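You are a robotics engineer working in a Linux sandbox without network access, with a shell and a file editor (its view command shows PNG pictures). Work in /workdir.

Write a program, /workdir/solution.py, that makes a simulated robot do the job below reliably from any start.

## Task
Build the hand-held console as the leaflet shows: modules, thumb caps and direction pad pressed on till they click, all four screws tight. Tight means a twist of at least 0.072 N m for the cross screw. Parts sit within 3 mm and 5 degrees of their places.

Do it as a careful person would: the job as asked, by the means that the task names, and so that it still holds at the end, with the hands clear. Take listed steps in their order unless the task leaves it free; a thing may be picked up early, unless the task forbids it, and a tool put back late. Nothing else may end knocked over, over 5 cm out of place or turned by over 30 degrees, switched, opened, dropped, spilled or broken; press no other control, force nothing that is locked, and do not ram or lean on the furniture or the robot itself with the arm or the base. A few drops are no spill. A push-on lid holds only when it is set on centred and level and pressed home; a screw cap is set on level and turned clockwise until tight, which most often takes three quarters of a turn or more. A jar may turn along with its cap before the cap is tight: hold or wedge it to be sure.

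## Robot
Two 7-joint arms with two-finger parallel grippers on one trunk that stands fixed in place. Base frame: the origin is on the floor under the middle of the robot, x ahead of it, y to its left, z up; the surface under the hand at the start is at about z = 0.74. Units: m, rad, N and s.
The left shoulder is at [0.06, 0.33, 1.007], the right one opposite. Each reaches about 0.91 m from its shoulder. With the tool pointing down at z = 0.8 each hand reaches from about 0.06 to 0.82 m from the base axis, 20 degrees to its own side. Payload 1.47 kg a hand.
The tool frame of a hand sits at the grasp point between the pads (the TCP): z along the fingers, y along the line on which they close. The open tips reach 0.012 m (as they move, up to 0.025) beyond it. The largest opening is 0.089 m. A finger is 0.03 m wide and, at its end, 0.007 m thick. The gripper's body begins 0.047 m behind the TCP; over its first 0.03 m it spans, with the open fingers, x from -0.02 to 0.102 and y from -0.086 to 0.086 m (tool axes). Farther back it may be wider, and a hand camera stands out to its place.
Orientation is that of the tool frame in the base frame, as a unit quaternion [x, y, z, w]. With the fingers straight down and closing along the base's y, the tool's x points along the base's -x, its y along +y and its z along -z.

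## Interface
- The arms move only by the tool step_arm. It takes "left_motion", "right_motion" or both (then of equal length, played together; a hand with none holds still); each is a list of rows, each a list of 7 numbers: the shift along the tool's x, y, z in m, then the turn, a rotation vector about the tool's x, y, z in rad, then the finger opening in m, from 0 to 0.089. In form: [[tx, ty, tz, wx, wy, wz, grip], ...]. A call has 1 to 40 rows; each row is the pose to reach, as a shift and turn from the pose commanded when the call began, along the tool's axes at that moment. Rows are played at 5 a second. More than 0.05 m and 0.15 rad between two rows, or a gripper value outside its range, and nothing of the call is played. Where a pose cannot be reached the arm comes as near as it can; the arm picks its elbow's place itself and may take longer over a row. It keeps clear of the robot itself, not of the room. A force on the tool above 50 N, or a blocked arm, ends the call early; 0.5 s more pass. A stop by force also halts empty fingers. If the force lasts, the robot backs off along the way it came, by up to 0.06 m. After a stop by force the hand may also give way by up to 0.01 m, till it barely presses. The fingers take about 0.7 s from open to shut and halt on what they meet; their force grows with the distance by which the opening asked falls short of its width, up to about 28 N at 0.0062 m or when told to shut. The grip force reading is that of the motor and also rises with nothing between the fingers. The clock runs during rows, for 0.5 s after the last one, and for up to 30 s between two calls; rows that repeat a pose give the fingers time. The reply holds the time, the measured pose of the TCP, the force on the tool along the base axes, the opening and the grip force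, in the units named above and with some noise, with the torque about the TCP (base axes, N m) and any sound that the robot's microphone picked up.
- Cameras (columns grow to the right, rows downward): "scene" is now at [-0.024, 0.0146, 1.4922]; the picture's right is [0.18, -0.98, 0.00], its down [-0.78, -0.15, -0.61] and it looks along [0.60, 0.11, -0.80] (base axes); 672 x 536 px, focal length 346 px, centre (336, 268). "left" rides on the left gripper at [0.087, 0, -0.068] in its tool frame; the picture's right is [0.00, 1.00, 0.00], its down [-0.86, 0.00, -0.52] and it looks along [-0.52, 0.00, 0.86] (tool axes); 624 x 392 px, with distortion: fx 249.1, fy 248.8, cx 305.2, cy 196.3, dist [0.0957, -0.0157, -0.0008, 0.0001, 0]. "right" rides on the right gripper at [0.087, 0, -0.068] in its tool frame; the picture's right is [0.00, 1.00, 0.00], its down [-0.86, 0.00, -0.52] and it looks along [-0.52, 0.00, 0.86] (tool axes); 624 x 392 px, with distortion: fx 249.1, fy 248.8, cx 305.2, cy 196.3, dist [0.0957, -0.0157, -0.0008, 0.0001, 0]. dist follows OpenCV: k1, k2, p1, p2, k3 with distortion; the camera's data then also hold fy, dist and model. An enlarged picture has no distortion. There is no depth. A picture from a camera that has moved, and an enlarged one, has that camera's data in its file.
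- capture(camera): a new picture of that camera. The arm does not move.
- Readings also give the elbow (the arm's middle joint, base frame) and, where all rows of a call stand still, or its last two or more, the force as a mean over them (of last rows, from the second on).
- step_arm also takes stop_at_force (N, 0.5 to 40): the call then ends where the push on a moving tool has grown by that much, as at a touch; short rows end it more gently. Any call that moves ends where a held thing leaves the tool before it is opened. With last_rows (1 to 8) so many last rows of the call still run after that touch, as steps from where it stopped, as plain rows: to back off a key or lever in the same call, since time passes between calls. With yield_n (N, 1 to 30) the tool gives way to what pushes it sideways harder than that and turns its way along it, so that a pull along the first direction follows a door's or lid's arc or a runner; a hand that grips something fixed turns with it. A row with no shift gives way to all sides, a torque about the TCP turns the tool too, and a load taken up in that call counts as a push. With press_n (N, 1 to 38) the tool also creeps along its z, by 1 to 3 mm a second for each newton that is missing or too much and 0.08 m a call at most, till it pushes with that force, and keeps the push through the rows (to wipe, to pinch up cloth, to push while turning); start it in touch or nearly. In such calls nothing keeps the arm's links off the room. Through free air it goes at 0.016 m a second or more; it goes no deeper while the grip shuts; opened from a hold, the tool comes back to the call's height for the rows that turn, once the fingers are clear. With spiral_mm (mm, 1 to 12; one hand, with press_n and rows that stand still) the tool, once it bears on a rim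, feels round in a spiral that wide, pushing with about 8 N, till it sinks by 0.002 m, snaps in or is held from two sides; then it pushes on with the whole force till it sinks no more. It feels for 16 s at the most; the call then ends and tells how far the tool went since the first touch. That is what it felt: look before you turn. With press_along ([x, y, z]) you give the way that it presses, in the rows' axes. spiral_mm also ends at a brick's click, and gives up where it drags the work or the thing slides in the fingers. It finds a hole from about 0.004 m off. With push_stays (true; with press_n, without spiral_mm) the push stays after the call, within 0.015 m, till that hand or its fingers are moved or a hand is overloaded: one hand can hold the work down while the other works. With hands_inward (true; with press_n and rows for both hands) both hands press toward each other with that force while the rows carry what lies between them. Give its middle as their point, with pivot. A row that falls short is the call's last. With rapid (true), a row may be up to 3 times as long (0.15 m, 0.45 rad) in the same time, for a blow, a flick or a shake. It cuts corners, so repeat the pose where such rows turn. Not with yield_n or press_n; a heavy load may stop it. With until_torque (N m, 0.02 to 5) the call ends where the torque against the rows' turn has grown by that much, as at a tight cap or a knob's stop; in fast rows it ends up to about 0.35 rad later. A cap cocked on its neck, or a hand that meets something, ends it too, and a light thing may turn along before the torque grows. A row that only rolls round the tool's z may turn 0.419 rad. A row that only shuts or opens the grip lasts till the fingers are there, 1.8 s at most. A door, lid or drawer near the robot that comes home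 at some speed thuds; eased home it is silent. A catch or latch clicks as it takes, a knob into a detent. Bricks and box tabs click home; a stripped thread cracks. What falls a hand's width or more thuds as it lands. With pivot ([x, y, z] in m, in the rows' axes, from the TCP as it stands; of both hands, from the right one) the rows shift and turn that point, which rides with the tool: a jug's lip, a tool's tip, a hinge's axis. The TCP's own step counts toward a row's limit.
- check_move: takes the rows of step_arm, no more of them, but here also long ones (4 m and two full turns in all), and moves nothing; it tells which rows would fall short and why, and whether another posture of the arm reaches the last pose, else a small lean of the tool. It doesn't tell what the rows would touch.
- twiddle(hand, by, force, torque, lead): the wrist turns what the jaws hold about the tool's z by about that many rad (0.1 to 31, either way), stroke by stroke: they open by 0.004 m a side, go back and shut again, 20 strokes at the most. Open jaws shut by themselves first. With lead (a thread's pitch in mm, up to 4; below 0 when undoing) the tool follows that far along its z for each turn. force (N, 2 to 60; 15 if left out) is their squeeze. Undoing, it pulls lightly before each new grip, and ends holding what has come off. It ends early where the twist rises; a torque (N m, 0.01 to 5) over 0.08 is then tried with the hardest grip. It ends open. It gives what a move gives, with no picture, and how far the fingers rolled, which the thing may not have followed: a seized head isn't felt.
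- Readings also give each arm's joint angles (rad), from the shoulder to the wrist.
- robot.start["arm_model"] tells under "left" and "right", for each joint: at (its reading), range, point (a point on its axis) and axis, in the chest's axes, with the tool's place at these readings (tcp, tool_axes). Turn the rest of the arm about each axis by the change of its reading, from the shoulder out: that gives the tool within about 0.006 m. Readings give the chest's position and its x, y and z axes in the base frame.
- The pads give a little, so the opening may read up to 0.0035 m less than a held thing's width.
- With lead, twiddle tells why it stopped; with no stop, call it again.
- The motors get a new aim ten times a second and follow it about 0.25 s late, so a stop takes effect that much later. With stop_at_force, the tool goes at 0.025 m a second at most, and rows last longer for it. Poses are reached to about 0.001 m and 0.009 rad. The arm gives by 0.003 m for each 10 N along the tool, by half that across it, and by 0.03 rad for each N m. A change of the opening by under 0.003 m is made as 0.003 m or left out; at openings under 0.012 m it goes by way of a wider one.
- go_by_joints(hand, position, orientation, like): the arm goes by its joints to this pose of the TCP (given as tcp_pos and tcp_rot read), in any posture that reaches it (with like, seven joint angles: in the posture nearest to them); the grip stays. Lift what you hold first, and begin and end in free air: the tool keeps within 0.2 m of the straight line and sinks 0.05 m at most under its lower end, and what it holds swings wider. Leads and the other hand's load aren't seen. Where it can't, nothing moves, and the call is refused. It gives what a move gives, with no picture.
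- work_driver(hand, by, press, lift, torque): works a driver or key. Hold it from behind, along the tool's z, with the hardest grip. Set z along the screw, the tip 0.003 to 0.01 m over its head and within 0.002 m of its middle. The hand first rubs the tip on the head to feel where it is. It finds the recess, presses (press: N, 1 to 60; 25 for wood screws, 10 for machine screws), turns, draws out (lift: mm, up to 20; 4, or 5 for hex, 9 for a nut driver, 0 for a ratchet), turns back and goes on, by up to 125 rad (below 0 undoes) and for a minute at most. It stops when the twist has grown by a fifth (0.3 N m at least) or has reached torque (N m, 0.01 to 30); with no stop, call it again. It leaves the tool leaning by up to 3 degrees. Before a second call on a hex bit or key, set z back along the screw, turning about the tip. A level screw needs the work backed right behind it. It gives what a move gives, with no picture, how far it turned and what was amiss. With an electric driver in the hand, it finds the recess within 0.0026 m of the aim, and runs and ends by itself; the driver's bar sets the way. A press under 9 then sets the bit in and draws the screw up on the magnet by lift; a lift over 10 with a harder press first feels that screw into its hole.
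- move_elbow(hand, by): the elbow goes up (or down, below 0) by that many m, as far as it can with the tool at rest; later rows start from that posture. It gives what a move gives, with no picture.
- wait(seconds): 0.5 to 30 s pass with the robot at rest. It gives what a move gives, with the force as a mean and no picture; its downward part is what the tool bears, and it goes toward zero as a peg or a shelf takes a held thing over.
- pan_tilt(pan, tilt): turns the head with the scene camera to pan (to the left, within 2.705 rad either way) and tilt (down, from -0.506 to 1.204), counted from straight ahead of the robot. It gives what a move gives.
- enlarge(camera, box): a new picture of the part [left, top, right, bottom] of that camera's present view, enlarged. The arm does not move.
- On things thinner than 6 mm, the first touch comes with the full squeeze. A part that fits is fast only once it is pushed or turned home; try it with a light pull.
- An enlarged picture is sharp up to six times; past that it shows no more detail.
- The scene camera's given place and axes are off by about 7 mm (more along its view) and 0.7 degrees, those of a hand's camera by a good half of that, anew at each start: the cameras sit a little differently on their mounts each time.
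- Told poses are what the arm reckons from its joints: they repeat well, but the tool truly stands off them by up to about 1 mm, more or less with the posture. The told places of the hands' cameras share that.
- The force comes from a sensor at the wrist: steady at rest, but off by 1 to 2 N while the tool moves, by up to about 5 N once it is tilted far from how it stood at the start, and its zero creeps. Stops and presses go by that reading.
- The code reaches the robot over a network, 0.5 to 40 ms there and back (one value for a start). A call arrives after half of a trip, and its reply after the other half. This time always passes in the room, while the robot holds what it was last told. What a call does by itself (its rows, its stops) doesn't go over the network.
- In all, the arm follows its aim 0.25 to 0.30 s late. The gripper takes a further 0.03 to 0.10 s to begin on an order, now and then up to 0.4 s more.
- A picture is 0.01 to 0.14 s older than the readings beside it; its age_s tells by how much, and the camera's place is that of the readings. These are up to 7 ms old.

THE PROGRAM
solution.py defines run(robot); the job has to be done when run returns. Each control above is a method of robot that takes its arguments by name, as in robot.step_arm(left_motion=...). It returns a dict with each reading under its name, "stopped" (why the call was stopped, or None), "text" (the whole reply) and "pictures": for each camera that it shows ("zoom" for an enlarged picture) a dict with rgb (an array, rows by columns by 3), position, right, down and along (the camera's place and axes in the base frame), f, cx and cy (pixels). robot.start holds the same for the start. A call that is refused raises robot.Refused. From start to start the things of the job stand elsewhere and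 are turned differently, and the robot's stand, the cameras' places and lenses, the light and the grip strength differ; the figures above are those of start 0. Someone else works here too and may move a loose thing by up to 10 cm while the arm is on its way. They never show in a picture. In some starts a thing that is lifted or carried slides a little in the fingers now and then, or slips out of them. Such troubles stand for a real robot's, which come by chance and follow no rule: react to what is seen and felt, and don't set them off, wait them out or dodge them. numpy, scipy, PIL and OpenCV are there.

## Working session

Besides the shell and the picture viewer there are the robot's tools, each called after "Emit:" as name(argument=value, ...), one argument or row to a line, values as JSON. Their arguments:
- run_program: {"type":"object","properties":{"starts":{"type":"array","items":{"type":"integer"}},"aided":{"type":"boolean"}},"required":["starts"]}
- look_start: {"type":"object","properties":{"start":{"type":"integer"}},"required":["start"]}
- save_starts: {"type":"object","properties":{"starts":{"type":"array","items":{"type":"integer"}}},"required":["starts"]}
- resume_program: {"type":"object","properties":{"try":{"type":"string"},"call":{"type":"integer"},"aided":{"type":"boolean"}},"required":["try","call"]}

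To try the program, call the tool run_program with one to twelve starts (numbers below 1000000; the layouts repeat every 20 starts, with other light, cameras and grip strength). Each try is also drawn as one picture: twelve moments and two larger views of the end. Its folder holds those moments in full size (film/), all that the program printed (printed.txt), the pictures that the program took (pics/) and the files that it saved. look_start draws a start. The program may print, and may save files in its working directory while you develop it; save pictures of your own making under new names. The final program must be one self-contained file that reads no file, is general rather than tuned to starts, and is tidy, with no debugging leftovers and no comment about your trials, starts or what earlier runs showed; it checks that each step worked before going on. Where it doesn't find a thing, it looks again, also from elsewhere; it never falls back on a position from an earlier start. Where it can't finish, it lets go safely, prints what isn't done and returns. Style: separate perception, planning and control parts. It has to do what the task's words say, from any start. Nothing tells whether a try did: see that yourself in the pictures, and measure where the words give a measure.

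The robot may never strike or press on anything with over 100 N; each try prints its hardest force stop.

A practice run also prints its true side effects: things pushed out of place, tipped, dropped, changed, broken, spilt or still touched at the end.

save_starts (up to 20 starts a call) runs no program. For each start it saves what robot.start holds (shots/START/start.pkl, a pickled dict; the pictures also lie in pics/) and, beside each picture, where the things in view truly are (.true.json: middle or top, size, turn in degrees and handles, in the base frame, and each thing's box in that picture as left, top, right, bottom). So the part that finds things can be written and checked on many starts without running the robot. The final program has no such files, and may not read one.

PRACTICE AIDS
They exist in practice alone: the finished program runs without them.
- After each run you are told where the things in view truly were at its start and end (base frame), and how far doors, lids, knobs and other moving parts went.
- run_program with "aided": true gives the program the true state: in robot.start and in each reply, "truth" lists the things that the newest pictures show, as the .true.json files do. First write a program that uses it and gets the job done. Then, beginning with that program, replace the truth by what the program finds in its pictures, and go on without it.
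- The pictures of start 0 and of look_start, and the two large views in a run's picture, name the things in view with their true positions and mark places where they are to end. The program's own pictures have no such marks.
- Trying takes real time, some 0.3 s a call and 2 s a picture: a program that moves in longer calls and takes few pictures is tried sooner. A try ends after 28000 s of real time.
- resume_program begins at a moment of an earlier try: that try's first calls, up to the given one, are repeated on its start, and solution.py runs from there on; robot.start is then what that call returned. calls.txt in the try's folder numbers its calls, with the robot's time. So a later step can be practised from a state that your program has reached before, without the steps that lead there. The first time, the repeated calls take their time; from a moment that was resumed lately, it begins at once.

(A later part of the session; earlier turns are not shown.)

```bash
cd /workdir; sed -n 1,330p src/g_job.py
```

```text
# ======================================================================== the job: looking

class Lookout:
    """Moves the cameras to where they are needed, and keeps what they have shown."""

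    def __init__(self, robot, hands, room, console, planner):
        self.robot, self.hands, self.room, self.console, self.planner = robot, hands, room, console, planner
        self.head = Camera(robot, "scene", robot.start["pictures"]["scene"])
        self.survey = None
        self.taken, self.refuted, self.landmarks, self.last_seen = [], [], [], {}

    def use(self, hand):
        for other in self.hands:
            if other is not hand:
                other.park()
        return hand

    def look_over_bench(self, pan=0.1):
        for hand in self.hands:
            hand.park()
        self.robot.pan_tilt(pan=pan, tilt=0.88)
        mount = head_mount(self.landmarks)
        camera = View(self.robot.capture(camera="scene")["pictures"]["scene"], mount).camera
        area = np.array([(x, y, BENCH) for x in (0.2, 0.94) for y in (-0.5, 0.7)])
        pictures = self.head.pictures(camera, area, 0.7 * MM, 8)
        self.survey = Survey([View(picture, mount) for picture in pictures], BENCH)
        self.taken = []
        foot = self.survey.leaflet()
        if foot is not None:
            self.room.foot, self.room.half_width = shift(-0.004 if len(self.landmarks) > 3 else -0.009) @ foot, 0.225

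    def candidates(self, shape):
        survey = self.survey
        points = survey.plan.points
        allowed = (points[..., 0] < 0.9) & (points[..., 1] < 0.6) & (points[..., 1] > -0.47)
        allowed &= ~survey.covered_by(LEAFLET, shift(0.02) @ self.room.foot, 0.012)
        for hand in self.hands:
            sight = np.cross(hand.arm.shoulder - survey.plan.eye, unit(points - survey.plan.eye))
            allowed &= np.linalg.norm(sight, axis=2) > SHOULDER_RADIUS
        if self.console.pose is not None and shape is not BACK:
            allowed &= ~survey.covered_by(BACK, self.console.pose, 0)
        for place in [place for kind, place in self.taken if kind is shape]:
            allowed &= ~survey.covered_by(shape, place, 8 * MM)
        rated = [(rating * 0.4 ** sum(kind is shape and apart(pose, place) < 0.015 for kind, place in self.refuted), pose)
                 for rating, pose in survey.candidates(shape, allowed)]
        return [pose for _, pose in sorted(rated, key=lambda entry: -entry[0])]

    def as_surveyed(self, shape, pose):
        """Where the head camera shows a part that a hand's camera has found at this pose."""
        return track(shape, flat(*pose[:2, 3], BENCH, yaw_of(pose)), self.survey.views, 0.03).pose

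    def hover_over(self, point, distance):
        """Brings a hand's camera over the point. Returns the hand, or None where none gets there."""
        way = self.planner.viewpoint(point, distance, self.hands)
        if np.isinf(way.cost):
            return None
        hand = self.use(way.hand)
        hand.rise()
        if hand.load is None:
            hand.opening = WIDE_OPEN
        hand.travel(way.goal)
        if hand.load is None and hand.width < WIDE_OPEN - 0.005:
            hand.set_fingers(WIDE_OPEN)
        return hand

    def inspect(self, shape, guess, doubt):
        """Looks closely for the part near a guessed pose. Returns None where it is not there."""
        hand = self.hover_over(guess[:3, 3], max(0.19, 1.9 * (shape.radius + doubt)))
        if hand is None:
            return None
        step = float(np.clip(shape.radius / 60, 0.35 * MM, 1.5 * MM))
        wide = hand.photograph(square_round(guess, shape.radius + doubt), step / 2, 2)
        blockers = self.console.blockers(but=shape)
        bases = hand.bench + (shape.rests if hand.calibrated else np.linspace(-0.008, 0.008, 4))
        rated = recognise(shape, wide, guess[:2, 3] - doubt, guess[:2, 3] + doubt, bases, step, blockers)
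        if not rated or rated[0][0] < 0.3:
            return None
        pose = rated[0][1].pose
        views = hand.photograph(bounds(shape, pose, 0.004), 0.15 * MM, 3)
        rating, result = best_turn(shape, pose, views, step, 0.25 if shape is BOARD else 0.01, blockers)
        return Found(shape, result.pose, Clutter(wide, shape, result.pose, hand.bench)) if rating > 0.55 else None

    def find_console(self):
        """Looks for the console round its last place, first from afar and then closely."""
        shell = self.console.top_shell()
        before = self.console.pose_of(shell)
        guesses = search(shell, self.survey.views, before[:2, 3] - 0.13, before[:2, 3] + 0.13, before[2, 3], 2.5 * MM,
                         yaw_of(before) + np.arange(-1.5, 1.5, 0.02), 2)
        for _, guess in guesses[:1] + [(0, levelled(before))] + guesses[1:]:
            hand = self.hover_over(guess[:3, 3], 0.26)
            if hand is not None:
                views = hand.photograph(bounds(shell, guess, 0.025), 0.3 * MM, 3)
                result = track(shell, guess, views, 0.025, self.console.blockers(but=shell))
                if result.quality > 0.55:
                    return self.console.correct(shell, result.pose)
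        raise Setback("the console is not to be seen")

    def find(self, shape):
        """Looks for a loose part until a close look confirms it."""
        if shape in self.last_seen:
            found = self.inspect(shape, self.last_seen.pop(shape), 0.03)
            if found is not None:
                return found
            self.look_over_bench()
        if shape is LYING_SCREW and any(kind is not shape for kind, _ in self.taken):
            self.look_over_bench()
        for pan in (-0.15, 0.35, 0.1):
            for guess in self.candidates(shape)[:3]:
                found = self.inspect(shape, guess, 0.045 if shape is BACK else 0.028)
                if found is not None:
                    view = self.survey.views[0]
                    if shape.radius > 0.012:
                        self.landmarks.append((view.told, apply(inverse(view.camera), guess[:3, 3]), found.pose[:3, 3]))
                    return found
                self.refuted.append((shape, guess))
            self.look_over_bench(pan)
        raise Setback(f"no {shape.name} is to be seen")

    def calibrate(self, hand, pose):
        """Finds how the hand's camera sits, by looking at the back shell from many sides. Returns the shell's pose."""
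        self.use(hand).set_fingers(WIDE_OPEN)
        poses = self.planner.calibration_poses(hand, pose)
        if len(poses) < 3:
            raise Setback("the back shell cannot be seen from enough sides")
        sightings = []
        for tool in poses:
            try:
                hand.travel(tool)
            except Setback:
                continue
            views = hand.photograph(bounds(BACK, pose, 0.008), 0.2 * MM, 3)
            doubt = 0.014 if len(sightings) < 3 else 0.005
            result = track(BACK, pose, views, doubt, rises=np.arange(0.001 - doubt, doubt, 0.004))
            result = fit(BACK, result.pose, views, [0.005] * 3 + [0.02] * 3, np.array([1.5, 1, 0.6, 0.4]) * MM)
            if result.quality > 0.7:
                sightings.append((views[0].told, hand.mount, result))
                hand.mount, pose, misses = camera_mount(sightings)
        if len(sightings) < min(5, len(poses)) or np.median(misses) > 1.2 * MM:
            hand.mount = np.eye(4)
            raise Setback("the looks at the back shell do not agree")
        hand.bench, hand.calibrated = pose[2, 3], True
        return pose

    def sight_loose(self, hand, shape, pose):
        """Measures a part that lies within a few millimetres of the pose. Returns its pose and the pictures."""
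        views = hand.photograph(bounds(shape, pose, 0.008), most=2)
        blockers = self.console.blockers(but=shape)
        if tilt_of(pose) > 0.06:
            result = settle_fit(shape, pose, views, 0.003, 0.06, blockers)
        else:
            result = track(shape, levelled(pose), views, 0.006, blockers)
        if result.quality < 0.5:
            raise Setback(f"the {shape.name} is no longer where it was")
        return result.pose, views

    def sight_again(self, hand, shape, pose, earlier):
        """Sharpens a part's pose by a second look from another place."""
        views = hand.photograph(bounds(shape, pose, 0.003), most=2)
        blockers = self.console.blockers(but=shape)
        pose = settle_fit(shape, pose, earlier + views, 1 * MM, 0.02, blockers).pose
        if settle_fit(shape, pose, views, 0.6 * MM, blockers=blockers).quality < 0.4:
            raise Setback(f"the {shape.name} is no longer where it was")
        return pose

    def sight_load(self, hand, sure=True):
        """Measures how the part sits between the fingers. Unless it has to be `sure`, a poor look is let pass."""
        load = hand.load
        views = hand.photograph(bounds(load.shape, hand.pose @ load.hold, 0.005), most=3)
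        result = held_fit(load.shape, load.hold, hand.pose, views)
        if result.quality >= 0.45:
            load.hold = inverse(hand.pose) @ result.pose
        elif sure:
            raise Setback(f"the {load.shape.name} does not sit in the fingers as it should")

    def sight_offered(self, hand, giver, driver, from_behind):
        """Measures where the screwdriver is that the other hand holds out at about this pose."""
        views = hand.photograph(bounds(LYING_DRIVER, driver @ inverse(LYING_DRIVER.own), 0.005), most=3)
        for view in views:
            view.covers.append((gripper_solids(giver.width), giver.pose))
        if from_behind:
            result = blade_fit(driver, views, 6 * MM, swinging=False)
        else:
            result = fit(DRIVER, driver, views, [0.003] * 3 + [0.005, 0.005, 1e-4], np.geomspace(5 * MM, 0.6 * MM, 6))
        if result.quality < 0.45:
            raise Setback("the screwdriver is not where the other hand holds it out")
        return result.pose

    def photograph_seat(self, hand, step):
        seat = self.console.pose @ step.seat
        reach = max(0.05, step.shape.radius + 0.015)
        points = bounds(step.guide, self.console.pose_of(step.guide), 0.003)
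        views = hand.photograph(seat[:3, 3] + np.clip(points - seat[:3, 3], -reach, reach), most=3)
        if hand.load is not None:
            for view in views:
                view.covers.append((hand.load.shape.solids, hand.pose @ hand.load.hold))
        return views

    def sight_console(self, guide, views, doubt):
        """Corrects the console's pose by one of its parts."""
        before, blockers = self.console.pose_of(guide), self.console.blockers(but=guide)
        if doubt > 1.5 * MM:
            result = track(guide, levelled(before), views, doubt, blockers)
        else:
            result = settle_fit(guide, before, views, doubt, 0.004, blockers)
        if result.quality < 0.45:
            raise Setback("the console is no longer where it was")
        self.console.correct(guide, result.pose)

    def sight_seated(self, hand, step, seat):
        """Checks, from two places, that the part has stayed in its seat."""
        console, body, seat = self.console, step.shape.body, seat @ step.shape.own
        tool, views = hand.pose, []
        hand.opening = WIDE_OPEN
        for backs in ((0,), (0.07, 0.04, 0.02, -0.03)):
            hand.travel(self.planner.first_within_reach(hand, [shift(z=0.015) @ tool @ shift(-back) for back in backs]))
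            views += hand.photograph(bounds(body, console.pose @ seat, 0.03), most=2)
        if body is not FRONT:
            blockers = console.blockers(but=step.guide) + [(body.solids, console.pose @ seat)]
            guide = track(step.guide, levelled(console.pose_of(step.guide)), views, 0.008, blockers)
            if guide.quality < 0.45:
                raise Setback("the console is no longer where it was")
            console.correct(step.guide, guide.pose)
        result = seated_fit(body, console.pose @ seat, views, console.blockers())
        miss = untwist(inverse(console.pose @ seat) @ result.pose)
        print("seated", body.name, miss * 1e3, round(result.quality, 2))
        if result.quality < 0.45 or np.linalg.norm(miss[:2]) > 2.8 * MM:
            self.last_seen[step.shape] = console.pose @ seat
            raise Setback(f"the {body.name} does not sit in its place")

    def sight_blade(self, hand):
        """Measures how the screwdriver that is held from behind sits in the hand. Returns its tip in the tool frame."""
        own = hand.load.hold @ LYING_DRIVER.own
        views = hand.photograph(square_round(hand.pose @ own @ shift(z=DRIVER_TIP), 0.025), 0.1 * MM)
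        result = blade_fit(hand.pose @ own, views, 6 * MM, swinging=True)
        if result.quality < 0.6:
            raise Setback("the screwdriver does not sit in the fingers as it should")
        hand.load.hold = inverse(hand.pose) @ result.pose @ inverse(LYING_DRIVER.own)
        return tip_of(hand.load)


# ======================================================================== the job: handling

class Handler:
    """Takes things up, lays them down and passes the screwdriver from hand to hand."""

    def __init__(self, planner, lookout):
        self.planner, self.lookout = planner, lookout

    def pick(self, shape, way):
        """Takes the part, after a last look from the side of the fingers and from just above it."""
        hand, grip, lookout = way.hand, way.grip, self.lookout
        lookout.last_seen[shape] = way.start
        lookout.use(hand).rise()
        hand.opening = grip.opening
        lift = shift(z=max(0.0, shape.size[2] - grip.tips) + 0.012)
        hand.travel(self.planner.first_within_reach(
            hand, [lift @ way.start @ grip.tool @ shift(-back, 0, -0.02) for back in (0.05, 0.025, 0)]))
        if abs(hand.width - grip.opening) > 3 * MM:
            hand.set_fingers(grip.opening)
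        pose, views = lookout.sight_loose(hand, shape, way.start)
        hand.travel(lift @ pose @ grip.tool)
        pose = lookout.sight_again(hand, shape, pose, views)
        grasp = pose @ grip.tool
        self.planner.failed_grasps.append(grasp)
        if grip.slant:
            lift = shift(*-lift[2, 3] / abs(grasp[2, 2]) * grasp[:3, 2])
        hand.settle(lift @ grasp, tolerance=0.5 * MM)
        if hand.glide(grasp, 1.5 * MM, stop_at_force=3.5):
            hand.settle(grasp, tolerance=0.7 * MM)
        elif hand.pose[2, 3] - grasp[2, 3] < max(1.2 * MM, 2.2 * MM - grip.tips):
            hand.glide(shift(z=1 * MM) @ hand.pose)
        else:
            raise Setback(f"the fingers met something beside the {shape.name}")
        hand.close_on(grip.width)
        least = SHANK_WIDTH if shape is LYING_SCREW and grip.slant > 0.2 else grip.width
        if not least - 3.6 * MM < hand.width < grip.width + 2.5 * MM:
            raise Setback(f"the fingers did not close on the {shape.name}")
        hold, width = inverse(hand.pose) @ pose, hand.width
        hold[1, 3] = inverse(grip.tool)[1, 3]
        if not hand.glide(shift(z=0.006) @ hand.pose, 2 * MM, stop_at_force=8):
            raise Setback(f"the {shape.name} does not come away")
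        self.planner.failed_grasps.pop()
        hand.load = Load(shape, hold, width, grip, pose)
        lookout.taken.append((shape, pose))
        hand.check_load()
        hand.rise()

    def put_down(self, hand, pose):
        """Sets the held part on the bench."""
        load = hand.load
        pose = flat(*pose[:2, 3], hand.bench, yaw_of(pose))
        self.lookout.use(hand).travel(hand.raised(pose @ inverse(load.hold)))
        self.lookout.sight_load(hand, sure=False)
        hand.travel(shift(z=0.02) @ pose @ inverse(load.hold))
        hand.feel_down(0.024, pace=1 * MM)
        self.lookout.last_seen[load.shape] = hand.pose @ load.hold
        hand.let_go(load.grip.opening)
        hand.withdraw()

    def pass_over(self, giver, taker, driver, tool, width):
        """Passes the screwdriver, which the giver holds at the pose `driver`, to a hand that takes it at `tool`."""
        taker.opening = width + 0.028
        taker.travel(driver @ tool @ shift(z=-0.1))
        taker.set_fingers(taker.opening)
        try:
            for back in (0.1, 0.06):
                taker.glide(driver @ tool @ shift(z=-back), 0.01)
                driver = self.lookout.sight_offered(taker, giver, driver, from_behind=tool is FROM_BEHIND)
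            if not taker.glide(driver @ tool, 0.005, stop_at_force=4):
                raise Setback("the hand met something as it reached for the screwdriver")
            taker.set_fingers(0)
            if abs(taker.width - width) > 4 * MM:
                raise Setback("the fingers did not close on the screwdriver")
        except Setback:
            taker.let_go(width + 0.028)
            taker.glide(taker.pose @ shift(z=-0.09), 0.01)
            raise
        hold = inverse(taker.pose) @ driver @ inverse(LYING_DRIVER.own)
        load = Load(LYING_DRIVER, hold, taker.width, giver.load.grip, giver.load.source)
        giver.let_go(giver.width + 0.025)
        giver.glide(giver.pose @ shift(z=-0.08), 0.01)
        taker.load = load
        giver.park()


class Fitter:
    """Brings parts to their seats in the console."""

    NUDGES = [(0, 0), (0, 0), (0.7, 0), (-0.7, 0), (0, 0.7), (0, -0.7)]
```

```bash
cd /workdir; sed -n 331,620p src/g_job.py
```

```text
    def __init__(self, console, planner, lookout, handler):
        self.console, self.planner, self.lookout, self.handler = console, planner, lookout, handler

    def fetch(self, step):
        """Takes up the step's part so that it can be fitted, by way of a place on the bench if need be."""
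        for last in (False, False, True):
            found = self.lookout.find(step.shape)
            way = self.planner.to_seat(step, found)
            if way.cost > 4 and not last:
                self.lookout.look_over_bench()
                relay = self.planner.to_relay(step, found, self.lookout.survey)
                if relay.cost + 1 < way.cost:
                    self.handler.pick(step.shape, relay)
                    self.handler.put_down(relay.hand, relay.goal)
                    continue
            if np.isinf(way.cost):
                self.lookout.refuted.append((step.shape, found.pose))
                raise Setback(f"no hand can bring the {step.shape.name} to its place")
            self.handler.pick(step.shape, way)
            return way

    def offer(self, hand, step, seat):
        """Brings the held part just over its seat, measuring both on the way. Returns the tool's pose at the seat."""
        def target():
            return self.console.pose @ seat @ inverse(hand.load.hold)
        lookout = self.lookout
        asides = {FRONT: [(0, 0.1), (0, -0.1), (0, 0.06), (0, -0.06)], LYING_SCREW: [(0, 0, -0.03)]}.get(
            step.shape, [(-0.06, 0), (-0.04, 0), (-0.02, 0)])
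        hand.travel(self.planner.first_within_reach(
            hand, [shift(z=step.entry + 0.03) @ target() @ shift(*aside) for aside in asides + [(0, 0)]]))
        lookout.sight_load(hand)
        views = lookout.photograph_seat(hand, step)
        lookout.sight_console(step.guide, views, 0.006)
        hand.travel(shift(z=step.entry + 0.005) @ target())
        lookout.sight_load(hand)
        lookout.sight_console(step.guide, views + lookout.photograph_seat(hand, step), 0.8 * MM)
        leading = corners_of(step.shape)[::2] * 0.7
        if step.shape is LYING_SCREW:
            leading = apply(LYING_SCREW.own, [(0, 0, SCREW_TIP)])
        hand.settle(shift(z=step.entry + 0.002) @ target(), apply(hand.load.hold, leading))
        return target()

    def lower(self, hand, step, target):
        """Lowers the held part until it rests. Tells whether it went in."""
        hand.rest()
        depth = hand.pose[2, 3] - target[2, 3] + (-0.003 if step.shape is FRONT else 0.0015)
        hand.feel_down(depth, *((1.5, 0.4 * MM) if step.shape is LYING_SCREW else ()))
        hand.rest()
        print("short by", round(1e3 * (hand.pose[2, 3] - target[2, 3]), 2))
        return hand.pose[2, 3] - target[2, 3] < step.slack

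    def press_home(self, hand, step, pose):
        """Presses on the part's top with the shut fingers."""
        crown = apply(pose, step.crown)
        tool = flat(*crown, yaw_of(hand.pose)) @ DOWN @ shift(z=-finger_reach(0))
        hand.set_fingers(0)
        hand.travel(shift(z=0.006) @ tool)
        hand.feel_down(0.014)
        hand.press((10, 18, 26, 34))
        hand.withdraw()

    def install(self, step):
        way = self.fetch(step)
        hand, seat = way.hand, inverse(self.console.pose) @ way.goal
        snaps = hand.snaps
        if not any(self.lower(hand, step, self.offer(hand, step, shift(x * MM, y * MM) @ seat)) for x, y in self.NUDGES):
            raise Setback(f"the {step.shape.name} does not go into its place")
        if step.forces and hand.snaps == snaps:
            hand.press(step.forces)
        pose = self.lookout.last_seen[step.shape] = hand.pose @ hand.load.hold
        hand.let_go(way.grip.width + 7 * MM)
        hand.withdraw()
        if step.forces and hand.snaps == snaps:
            self.press_home(hand, step, pose)
            if hand.snaps == snaps:
                raise Setback(f"the {step.shape.name} does not click home")
        self.lookout.sight_seated(hand, step, seat)
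        self.console.fitted.append((step.shape.body, step.seat))
        self.lookout.last_seen.pop(step.shape)


class Fastener:
    """Works with the screwdriver. One hand takes it by the neck, the other takes it over from behind and drives."""

    def __init__(self, hands, console, planner, lookout, handler):
        self.hands, self.console, self.planner, self.lookout, self.handler = hands, console, planner, lookout, handler
        self.home = self.beside = self.driving = None

    def holder(self):
        return next((hand for hand in self.hands if hand.load is not None and hand.load.shape is LYING_DRIVER), None)

    def pick_up(self, hands, home):
        """Takes the screwdriver from the bench with one of the hands, so that it can be laid at its `home`."""
        found = self.lookout.find(LYING_DRIVER)
        self.home = found.pose if self.home is None else self.home
        way = self.planner.choose(found, [(0, self.home if home else found.pose)], LOOSE_GRIPS[LYING_DRIVER],
                                  self.planner.bench_cost, hands)
        if np.isinf(way.cost):
            raise Setback("no hand reaches the screwdriver")
        self.handler.pick(LYING_DRIVER, way)
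        way.hand.set_fingers(0)

    def take_from_behind(self):
        """Returns the hand that drives, with the screwdriver in it."""
        if self.holder() is None:
            self.driving = self.planner.driving_hand()
            self.pick_up([hand for hand in self.hands if hand is not self.driving], home=False)
        giver = self.holder()
        if giver is not self.driving:
            self.lookout.use(giver)
            self.lookout.sight_load(giver)
            self.beside = inverse(spun(giver.load.hold @ LYING_DRIVER.own, UP))
            giver.travel(self.planner.meeting(giver, self.driving, self.beside) @ self.beside)
            self.lookout.sight_load(giver)
            driver = spun(giver.pose @ giver.load.hold @ LYING_DRIVER.own, giver.pose[:3, 2])
            self.handler.pass_over(giver, self.driving, driver, FROM_BEHIND, HANDLE_WIDTH)
        return self.lookout.use(self.driving)

    def hover(self, hand, step, x, y, height):
        """Brings the tip over a point of the console, measuring both on the way."""
        def target(rise):
            point = apply(self.console.pose, (x, y, height + rise))
            way = self.planner.upright(hand, point, tip_of(hand.load))
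            if np.isinf(way.cost):
                raise Setback("the screwdriver does not reach the screw")
            return way.goal
        for rise, doubt in ((0.014, 0.008), (0.002, 0.003)):
            hand.travel(target(rise))
            self.lookout.sight_console(FRONT, self.lookout.photograph_seat(hand, step), doubt)
            self.lookout.sight_blade(hand)
        hand.settle(target(0), [tip_of(hand.load)], 0.6 * MM)

    def feel_plate(self, hand, step):
        """Touches the front shell beside the screw, which tells how far the blade stands out of the hand."""
        self.hover(hand, step, step.seat[0, 3] * 0.87, step.seat[1, 3], PLATE + 0.009)
        hand.rest()
        if not hand.feel_down(0.02, 2):
            raise Setback("the screwdriver's tip does not meet the front shell")
        hand.load.hold = shift(z=self.tip_height(hand) - PLATE) @ hand.load.hold
        hand.glide(shift(z=0.017) @ hand.pose, 3 * MM)

    def tip_height(self, hand):
        return apply(inverse(self.console.pose) @ hand.pose, tip_of(hand.load))[2]

    def tighten(self, step):
        hand = self.take_from_behind()
        self.feel_plate(hand, step)
        self.hover(hand, step, *step.seat[:2, 3], PLATE + 0.014)
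        hand.rest()
        hand.feel_down(0.016, 2)
        print("head at", self.tip_height(hand) * 1e3)
        hand.glide(shift(z=0.006) @ hand.pose, 3 * MM)
        tight = hand.work_driver() and hand.bears_twist(tip_of(hand.load))
        height = self.tip_height(hand) - PLATE
        print("driven", tight, height * 1e3)
        hand.glide(shift(z=0.015) @ hand.pose, 3 * MM)
        if not (tight and 0.5 * MM < height < 3.8 * MM):
            raise Setback("the screw is not driven home")

    def put_back(self):
        if self.holder() is None:
            self.pick_up(self.hands, home=True)
        elif self.holder() is self.driving and self.beside is not None:
            giver, taker = self.driving, next(hand for hand in self.hands if hand is not self.driving)
            self.lookout.use(giver).travel(self.planner.meeting(taker, giver, self.beside) @ FROM_BEHIND)
            self.lookout.sight_blade(giver)
            driver = spun(giver.pose @ giver.load.hold @ LYING_DRIVER.own, giver.pose[:3, 0])
            self.handler.pass_over(giver, taker, driver, self.beside, giver.load.grip.width + 1 * MM)
            own = taker.load.hold @ LYING_DRIVER.own
            wanted = inverse(taker.load.grip.tool) @ LYING_DRIVER.own
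            taker.load.hold = spun(own, wanted[:3, 0]) @ inverse(LYING_DRIVER.own)
        self.beside = None
        self.handler.put_down(self.holder(), self.home)
        found = self.lookout.find(LYING_DRIVER)
        if apart(found.pose, self.home) > 0.025 or abs(wrap(yaw_of(found.pose) - yaw_of(self.home))) > 0.3:
            raise Setback("the screwdriver does not lie in its place")


# ======================================================================== the job: the order of work

class Workshop:
    """Builds the console step by step, and takes stock and tries again after a setback."""

    TRIES = 5

    def __init__(self, robot):
        self.robot = robot
        room = Room()
        self.hands = [Hand(robot, side, room) for side in ("left", "right")]
        self.console = Console()
        self.planner = Planner(self.hands, room, self.console)
        self.lookout = Lookout(robot, self.hands, room, self.console, self.planner)
        self.handler = Handler(self.planner, self.lookout)
        self.fitter = Fitter(self.console, self.planner, self.lookout, self.handler)
        self.fastener = Fastener(self.hands, self.console, self.planner, self.lookout, self.handler)

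    def set_up(self):
        """Learns how the cameras sit, and lays the back shell where both hands can work on it."""
        lookout, (left, right) = self.lookout, self.hands
        if lookout.survey is None:
            lookout.look_over_bench()
        found = lookout.find(BACK)
        if not left.calibrated:
            found.pose = lookout.calibrate(left, found.pose)
        seen_at = lookout.as_surveyed(BACK, found.pose)
        spot = work_spot(lookout.survey, seen_at, [hand.arm.shoulder for hand in self.hands])
        if not np.allclose(spot, levelled(seen_at)):
            spot = flat(*(spot[:3, 3] + found.pose[:3, 3] - seen_at[:3, 3]),
                        yaw_of(found.pose) + wrap(yaw_of(spot) - yaw_of(seen_at)))
            way = self.planner.choose(found, [(0, spot)], LOOSE_GRIPS[BACK], self.planner.bench_cost, [left])
            if np.isfinite(way.cost):
                self.handler.pick(BACK, way)
                self.handler.put_down(left, spot)
                found = lookout.find(BACK)
        self.console.pose = lookout.calibrate(right, found.pose)
        self.console.fitted = [(BACK, np.eye(4))]
        lookout.look_over_bench()

    def tasks(self):
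        """What is to be done, in the leaflet's order: each a name, an action and its arguments."""
        def fitting(steps):
            return [(f"fit the {step.shape.name}", self.fitter.install, [step]) for step in steps]
        return ([("lay out the back shell", self.set_up, [])] + fitting(INNER_STEPS + SCREW_STEPS)
                + [("tighten a screw", self.fastener.tighten, [step]) for step in SCREW_STEPS]
                + [("put the screwdriver back", self.fastener.put_back, [])] + fitting(OUTER_STEPS))

    def clear_hands(self):
        """Opens fingers that hold nothing to be kept, and lifts both hands."""
        for hand in self.hands:
            if not hand.parked:
                if hand.load is None:
                    hand.set_fingers(max(hand.opening, hand.width + 8 * MM))
                    hand.withdraw()
                hand.rise()

    def take_stock(self):
        """Looks at the bench and the console afresh, and lays a held part aside."""
        self.clear_hands()
        self.lookout.look_over_bench()
        if self.console.pose is not None:
            self.lookout.find_console()
        for hand in self.hands:
            if hand.load is not None and hand.load.shape is not LYING_DRIVER:
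                self.handler.put_down(hand, self.planner.aside(hand, self.lookout.survey))

    def persist(self, action, arguments):
        """Tells whether the action succeeded within a few tries."""
        for attempt in range(self.TRIES):
            try:
                if attempt:
                    self.take_stock()
                action(*arguments)
                return True
            except (Setback, self.robot.Refused) as trouble:
                print(f"setback: {trouble}")
                if isinstance(trouble, Slip):
                    self.lookout.last_seen[trouble.shape] = flat(*trouble.pose[:2, 3], BENCH, yaw_of(trouble.pose))
        return False

    def stand_down(self):
        """Lays down whatever is still held and takes the hands clear."""
        if self.fastener.holder() is not None:
            self.persist(self.fastener.put_back, [])
        if any(hand.load is not None for hand in self.hands):
            self.persist(self.take_stock, [])
        self.persist(self.clear_hands, [])
        for hand in self.hands:
            self.persist(hand.park, [])


def run(robot):
    shop = Workshop(robot)
    tasks = shop.tasks()
    while tasks and shop.persist(*tasks[0][1:]):
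        tasks.pop(0)
    shop.stand_down()
    print("Not done: " + "; ".join(name for name, _, _ in tasks) if tasks else "The console is built.")
```

```bash
cd /workdir; ./mk m1
```

```text
(no output)
```

Emit:
run_program(
  starts=[0,3],
)

```text
start 0: the program ran to its end; ended at 882 s after 818 calls; force stops 0; side effects: none; picture: runs/040_start0/film.png
truly, at the start (base frame, m): beige back shell middle [0.573, 0.107, 0.76], turned -92.0 degrees; silver flat battery middle [0.385, -0.046, 0.745], turned 127.0 degrees; green main board middle [0.687, 0.122, 0.77], turned -90.0 degrees; black screen middle [0.632, 0.345, 0.757], turned -59.0 degrees; teal front shell middle [0.445, 0.411, 0.754], turned -63.0 degrees; round speaker middle [0.665, -0.201, 0.744], turned 134.0 degrees; round speaker middle [0.461, -0.31, 0.744], turned 36.0 degrees; blue processor module middle [0.424, 0.12, 0.747], turned -41.0 degrees; red amplifier module middle [0.542, -0.322, 0.747], turned -96.0 degrees; black thumb cap middle [0.591, -0.218, 0.748], turned -160.0 degrees; black thumb cap middle [0.413, -0.238, 0.748], turned -40.0 degrees; orange direction pad middle [0.518, -0.083, 0.747], turned 12.0 degrees; cross screw middle [0.656, -0.18, 0.744], turned 110.0 degrees; cross screw middle [0.765, -0.036, 0.744], turned -73.0 degrees; cross screw middle [0.606, -0.064, 0.744], turned 72.0 degrees; screw block middle [0.654, -0.085, 0.747], turned -90.0 degrees
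truly, at the end (base frame, m): beige back shell middle [0.571, 0.114, 0.76], turned -92.0 degrees; silver flat battery middle [0.579, 0.114, 0.748], turned -92.0 degrees; green main board middle [0.575, 0.114, 0.769], turned -92.0 degrees; black screen middle [0.575, 0.113, 0.774], turned -92.0 degrees; teal front shell middle [0.571, 0.114, 0.769], turned -92.0 degrees; round speaker middle [0.542, 0.173, 0.747], turned -167.0 degrees; blue processor module middle [0.575, 0.138, 0.763], turned -92.0 degrees; red amplifier module middle [0.574, 0.081, 0.763], turned -91.0 degrees; black thumb cap middle [0.591, -0.218, 0.748], turned -160.0 degrees; black thumb cap middle [0.413, -0.238, 0.748], turned -40.0 degrees; orange direction pad middle [0.518, -0.083, 0.747], turned 12.0 degrees; cross screw middle [0.437, -0.11, 0.744], turned -111.0 degrees; cross screw middle [0.606, -0.064, 0.744], turned 72.0 degrees; processor chip middle [0.524, 0.715, 0.749], turned -90.0 degrees; black memory chip middle [0.524, 0.63, 0.745], turned 0.0 degrees; panel trestle middle [0.514, -0.787, 0.755], turned -90.0 degrees
setback: the screw does not go into its place
setback: the console is no longer where it was
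setback: the hand met something on its way down
setback: no hand can bring the screw to its place
setback: no hand can bring the screw to its place
FAILED 9 fit the screw

start 3: the program ran to its end; ended at 1019 s after 907 calls; force stops 0; side effects: none; picture: runs/040_start3/film.png
truly, at the start (base frame, m): beige back shell middle [0.391, 0.192, 0.76], turned 84.0 degrees; silver flat battery middle [0.395, 0.001, 0.745], turned 30.0 degrees; green main board middle [0.58, 0.138, 0.756], turned 64.0 degrees; black screen middle [0.703, 0.338, 0.757], turned -86.0 degrees; teal front shell middle [0.62, 0.541, 0.754], turned -22.0 degrees; round speaker middle [0.469, 0.009, 0.744], turned -176.0 degrees; round speaker middle [0.576, -0.253, 0.744], turned -24.0 degrees; blue processor module middle [0.509, -0.097, 0.747], turned 99.0 degrees; red amplifier module middle [0.617, -0.168, 0.747], turned 76.0 degrees; black thumb cap middle [0.704, 0.053, 0.748], turned 92.0 degrees; black thumb cap middle [0.609, 0.002, 0.748], turned 169.0 degrees; orange direction pad middle [0.633, -0.247, 0.747], turned -165.0 degrees; cross screw middle [0.573, 0.0, 0.744], turned -159.0 degrees; cross screw middle [0.391, -0.133, 0.744], turned -172.0 degrees; cross screw middle [0.73, 0.256, 0.744], turned -138.0 degrees; cross screw middle [0.439, -0.089, 0.744], turned -147.0 degrees
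truly, at the end (base frame, m): beige back shell middle [0.39, 0.183, 0.76], turned 84.0 degrees; silver flat battery middle [0.383, 0.184, 0.748], turned 84.0 degrees; green main board middle [0.386, 0.184, 0.769], turned 84.0 degrees; black screen middle [0.386, 0.184, 0.774], turned -96.0 degrees; teal front shell middle [0.39, 0.183, 0.769], turned 84.0 degrees; round speaker middle [0.427, 0.238, 0.747], turned 147.0 degrees; blue processor module middle [0.384, 0.16, 0.763], turned 84.0 degrees; red amplifier module middle [0.39, 0.216, 0.763], turned 84.0 degrees; black thumb cap middle [0.704, 0.053, 0.748], turned 92.0 degrees; black thumb cap middle [0.609, 0.002, 0.748], turned 169.0 degrees; orange direction pad middle [0.633, -0.247, 0.747], turned -165.0 degrees; cross screw middle [0.573, 0.0, 0.744], turned -159.0 degrees; cross screw middle [0.73, 0.256, 0.744], turned -138.0 degrees; cross screw middle [0.438, -0.086, 0.744], turned -112.0 degrees; panel trestle middle [0.514, -0.737, 0.755], turned -90.0 degrees; black memory chip middle [0.524, 0.68, 0.745], turned 0.0 degrees
setback: the speaker is no longer where it was
setback: the arm finds no way there
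setback: the arm finds no way there
setback: the arm finds no way there
setback: the arm finds no way there
setback: the arm finds no way there
FAILED 10 fit the screw
```

```bash
cd /workdir; ls runs/040*; grep -n "TASK\|CHECK\|setback" runs/040_start0/log.txt | cut -c1-100; ./lg 040_start0 "TASK 9" 70
```

```text
runs/040_start0:
calls.txt
ck_0.pkl
ck_1.pkl
ck_2.pkl
ck_3.pkl
ck_4.pkl
ck_5.pkl
ck_6.pkl
ck_7.pkl
ck_8.pkl
film
film.png
fits.pkl
log.txt
pics
printed.txt
solution.py

runs/040_start3:
calls.txt
ck_0.pkl
ck_1.pkl
ck_2.pkl
ck_3.pkl
ck_4.pkl
ck_5.pkl
ck_6.pkl
ck_7.pkl
ck_8.pkl
ck_9.pkl
film
film.png
fits.pkl
log.txt
pics
printed.txt
solution.py
1:TASK 0 lay out the back shell
97:CHECKPOINT 0 call 94
98:TASK 1 fit the speaker
144:CHECKPOINT 1 call 131
145:TASK 2 fit the speaker
194:CHECKPOINT 2 call 172
195:TASK 3 fit the battery
242:CHECKPOINT 3 call 211
243:TASK 4 fit the main board
295:CHECKPOINT 4 call 259
296:TASK 5 fit the amplifier module
363:CHECKPOINT 5 call 317
364:TASK 6 fit the processor module
435:CHECKPOINT 6 call 380
436:TASK 7 fit the screen
486:CHECKPOINT 7 call 427
487:TASK 8 fit the front shell
536:CHECKPOINT 8 call 475
537:TASK 9 fit the screw
666:setback: the screw does not go into its place
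742:setback: the console is no longer where it was
806:setback: the hand met something on its way down
847:setback: no hand can bring the screw to its place
877:setback: no hand can bring the screw to its place
TASK 9 fit the screw
> install screw [345s]
> find screw [345s]
> look_over_bench [345s]
 head [ 1.26 2.26 -2.25 3.83 -2.43 3.93] 9
> inspect screw (652.8 -180.8 740.0 yaw 0.0) [352s]
 recognise screw [490, 491] (653.7 -181.9 739.3 yaw -111.8) q0.89 s79 rating 0.89 moved 
 best_turn screw [492] (653.8 -182.1 739.3 yaw -111.9) q0.87 s39 rating 0.87 moved [ 0.12 0.23 0.08 0. 0. -1.98]
> to_seat way 0.57 right w9 slant 0.00 to (528.3 227.4 786.7 yaw 118.0 tilt 71.5)
> pick screw way 0.57 right w9 slant 0.00 to (528.3 227.4 786.7 yaw 118.0 tilt 71.5) [355s]
 track screw [495] (653.7 -182.5 739.9 yaw -111.1) q0.89 s38 moved [ 0.45 0.06 0.56 0. 0. 14.21]
 settle_fit screw [495, 499] (653.7 -182.5 739.6 yaw -110.7) q0.93 s71 moved [-0.05 -0. -0.26 0. 0. 6.43]
 settle_fit screw [499] (653.6 -182.7 739.9 yaw -108.4) q1.06 s36 moved [ 0.28 -0.06 0.24 0. 0. 40.87]
 held_fit screw [507] (542.4 202.6 829.8 yaw 118.3 tilt 70.0) q0.79 s31 moved [ 0.5 0.09 0.22 -1.73 -28.53 -5.56]
 track front shell [508, 509] (569.6 112.8 754.1 yaw -91.6 tilt 0.2) q0.86 s38 moved [-1.29 -2.79 -0.09 -2.64 -1.15 4.03]
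 held_fit screw [512] (525.8 227.6 795.7 yaw 117.4 tilt 70.6) q0.74 s31 moved [ 1.13 -0.02 -0.62 -0.44 -14.17 -1.32]
 settle_fit front shell [508, 509, 513, 514] (569.7 112.8 754.5 yaw -91.7 tilt 0.2) q0.91 s59 moved [ 0.05 0.06 0.37 -0.34 0.32 -0.46]
short by 4.46
 held_fit screw [522] (539.5 203.1 828.3 yaw 118.9 tilt 71.1) q0.81 s34 moved [-0.15 -0.07 -0.22 -0.88 0.02 -3.03]
 track front shell [523, 524] (568.7 113.0 754.5 yaw -92.1 tilt 0.1) q0.91 s30 moved [-0.15 -1. 0.01 -1.12 -0.85 -6.87]
 held_fit screw [527] (525.6 228.3 796.4 yaw 118.0 tilt 71.2) q0.72 s31 moved [ 0.82 -0.01 -0.77 0.01 0.57 0.01]
 settle_fit front shell [523, 524, 528, 529] (568.5 112.8 754.7 yaw -92.2 tilt 0.1) q0.91 s48 moved [ 0.21 -0.14 0.21 -0.68 -0.24 -2.22]
short by 6.04
 held_fit screw [536] (539.2 202.4 830.4 yaw 117.2 tilt 71.6) q0.80 s31 moved [ 0.81 -0.05 -0.75 -0.49 2.95 -1.77]
 track front shell [537, 538] (568.5 112.9 754.7 yaw -92.1 tilt 0.1) q0.90 s27 moved [-0.11 -0.01 -0.08 -1.85 -1.41 2.27]
 held_fit screw [541] (525.3 228.6 796.7 yaw 118.9 tilt 71.5) q0.77 s32 moved [ 0.86 0. -0.77 -2.61 -1. -8.87]
 settle_fit front shell [537, 538, 542, 543] (568.7 113.1 754.5 yaw -92.0 tilt 0.3) q0.87 s41 moved [-0.19 0.16 -0.15 -0.34 -0.43 1.84]
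short by 8.58
 held_fit screw [552] (538.3 204.6 829.5 yaw 118.0 tilt 71.4) q0.82 s34 moved [-0.12 -0.08 0.08 0.74 3.39 2.31]
 track front shell [553, 554] (569.5 113.3 754.3 yaw -91.6 tilt 0.2) q0.88 s21 moved [-0.24 0.76 -0.23 2.11 -2.75 6.52]
 held_fit screw [557] (524.6 230.3 795.4 yaw 120.0 tilt 71.4) q0.75 s31 moved [-0.13 0.04 -0.04 -2.9 0.88 -9.83]
 settle_fit front shell [553, 554, 558, 559] (569.3 113.3 754.0 yaw -91.7 tilt 0.6) q0.90 s36 moved [-0.03 -0.22 -0.3 0.31 -0.22 -1.3 ]
short by 9.5
 held_fit screw [568] (539.6 204.4 828.6 yaw 118.9 tilt 70.8) q0.83 s35 moved [ 0.04 -0.02 0.29 0.36 -3.16 1.46]
 track front shell [569, 570] (569.1 113.4 754.4 yaw -91.7 tilt 0.2) q0.81 s25 moved [-0.12 -0.15 0.39 -2.88 3.28 -0.35]
 held_fit screw [573] (525.1 228.9 795.2 yaw 119.3 tilt 71.4) q0.72 s30 moved [-0.1 -0. 0.02 -1.89 -0.41 -6.38]
 settle_fit front shell [569, 570, 574, 575] (569.3 113.5 754.1 yaw -91.5 tilt 1.3) q0.86 s43 moved [-0.12 0.22 -0.31 0.03 -0.28 3.85]
short by 5.8
 held_fit screw [584] (537.6 203.2 828.4 yaw 116.4 tilt 71.7) q0.77 s32 moved [-0.25 -0.06 -0.22 3.52 4.63 11.42]
 track front shell [585, 586] (569.5 114.9 753.9 yaw -91.0 tilt 0.3) q0.86 s25 moved [-1.31 0.1 -0.2 -3.88 -3.68 8.02]
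 held_fit screw [589] (523.3 230.1 795.7 yaw 117.0 tilt 71.1) q0.76 s32 moved [ 0.84 0.18 -0.79 1.3 0.9 4.3 ]
 settle_fit front shell [585, 586, 590, 591] (569.3 114.9 753.9 yaw -91.1 tilt 3.1) q0.86 s38 moved [-0.02 -0.18 -0. -0.67 -0.13 -1.55]
short by 9.86
setback: the screw does not go into its place
> take_stock [428s]
> clear_hands [428s]
> look_over_bench [429s]
 head [ 1.26 2.26 -2.25 3.83 -2.43 3.93] 9
> find_console [438s]
 track front shell [614, 615] (573.1 112.5 754.5 yaw -91.5 tilt 0.1) q0.98 s805 moved [-0.13 1.3 0.62 2.22 -1.25 -6.95]
> put_down right (440.0 -108.0 740.0 yaw 30.0) [442s]
 held_fit screw [620] (438.0 -109.6 807.3 yaw 29.7 tilt 0.6) q0.80 s34 moved [-2.41 0.13 2.25 3.19 -3.73 10.92]
> install screw [452s]
> find screw [452s]
> inspect screw (440.0 -108.0 741.1 yaw 30.0 tilt 0.3) [452s]
 recognise screw [629, 630] (438.6 -108.6 739.8 yaw 28.9) q0.98 s87 rating 0.98 moved 
 best_turn screw [631] (438.5 -108.6 740.0 yaw 28.7) q0.96 s43 rating 0.96 moved [-0.04 0.01 0.2 0. 0. -3.94]
> to_seat way 0.36 right w9 slant 0.00 to (534.7 222.4 785.9 yaw -16.3 tilt 71.6)
> pick screw way 0.36 right w9 slant 0.00 to (534.7 222.4 785.9 yaw -16.3 tilt 71.6) [455s]
 track screw [634] (439.0 -108.6 740.6 yaw 29.8) q0.97 s42 moved [ 0.43 -0.2 0.53 0. 0. 20.36]
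 settle_fit screw [634, 638] (438.7 -108.7 739.1 yaw 32.0) q0.98 s74 moved [-0.3 0.12 -1.47 0. 0. 37.66]
 settle_fit screw [638] (438.8 -108.6 739.2 yaw 32.4) q0.95 s32 moved [0.15 0.01 0.11 0. 0. 7.01]
 held_fit screw [647] (508.4 228.3 828.0 yaw -15.3 tilt 71.0) q0.84 s34 moved [ 0.3 0.26 0.2 -1.49 -13.33 -4.53]
 track front shell [648, 649] (569.5 114.6 753.9 yaw -91.3 tilt 0.4) q0.92 s88 moved [-2.05 -3.62 -0.53 2.3 -6.18 3.61]
 held_fit screw [652] (530.7 222.6 793.5 yaw -14.8 tilt 70.8) q0.81 s32 moved [ 1.07 -0.12 -0.71 -2.15 -8.64 -6.59]
 settle_fit front shell [648, 649, 653, 654] (569.1 115.3 754.8 yaw -91.2 tilt 10.7) q1.00 s33 moved [-0.69 -0.38 0.89 -0.16 0.41 2.18]
short by 8.91
 held_fit screw [663] (504.6 227.9 823.6 yaw -13.5 tilt 71.6) q0.83 s35 moved [-0.83 -0.17 0.9 -2.61 -3.89 -8.48]
 track front shell [664, 665] (569.4 114.9 754.0 yaw -91.6 tilt 0.4) q0.93 s79 moved [ 0.41 0.25 -0.81 -3.15 -5.84 -6.5 ]
 held_fit screw [668] (533.3 215.6 790.1 yaw -14.5 tilt 71.4) q0.78 s33 moved [ 0.03 -0.11 0.05 -1.88 -2.13 -6.17]
```

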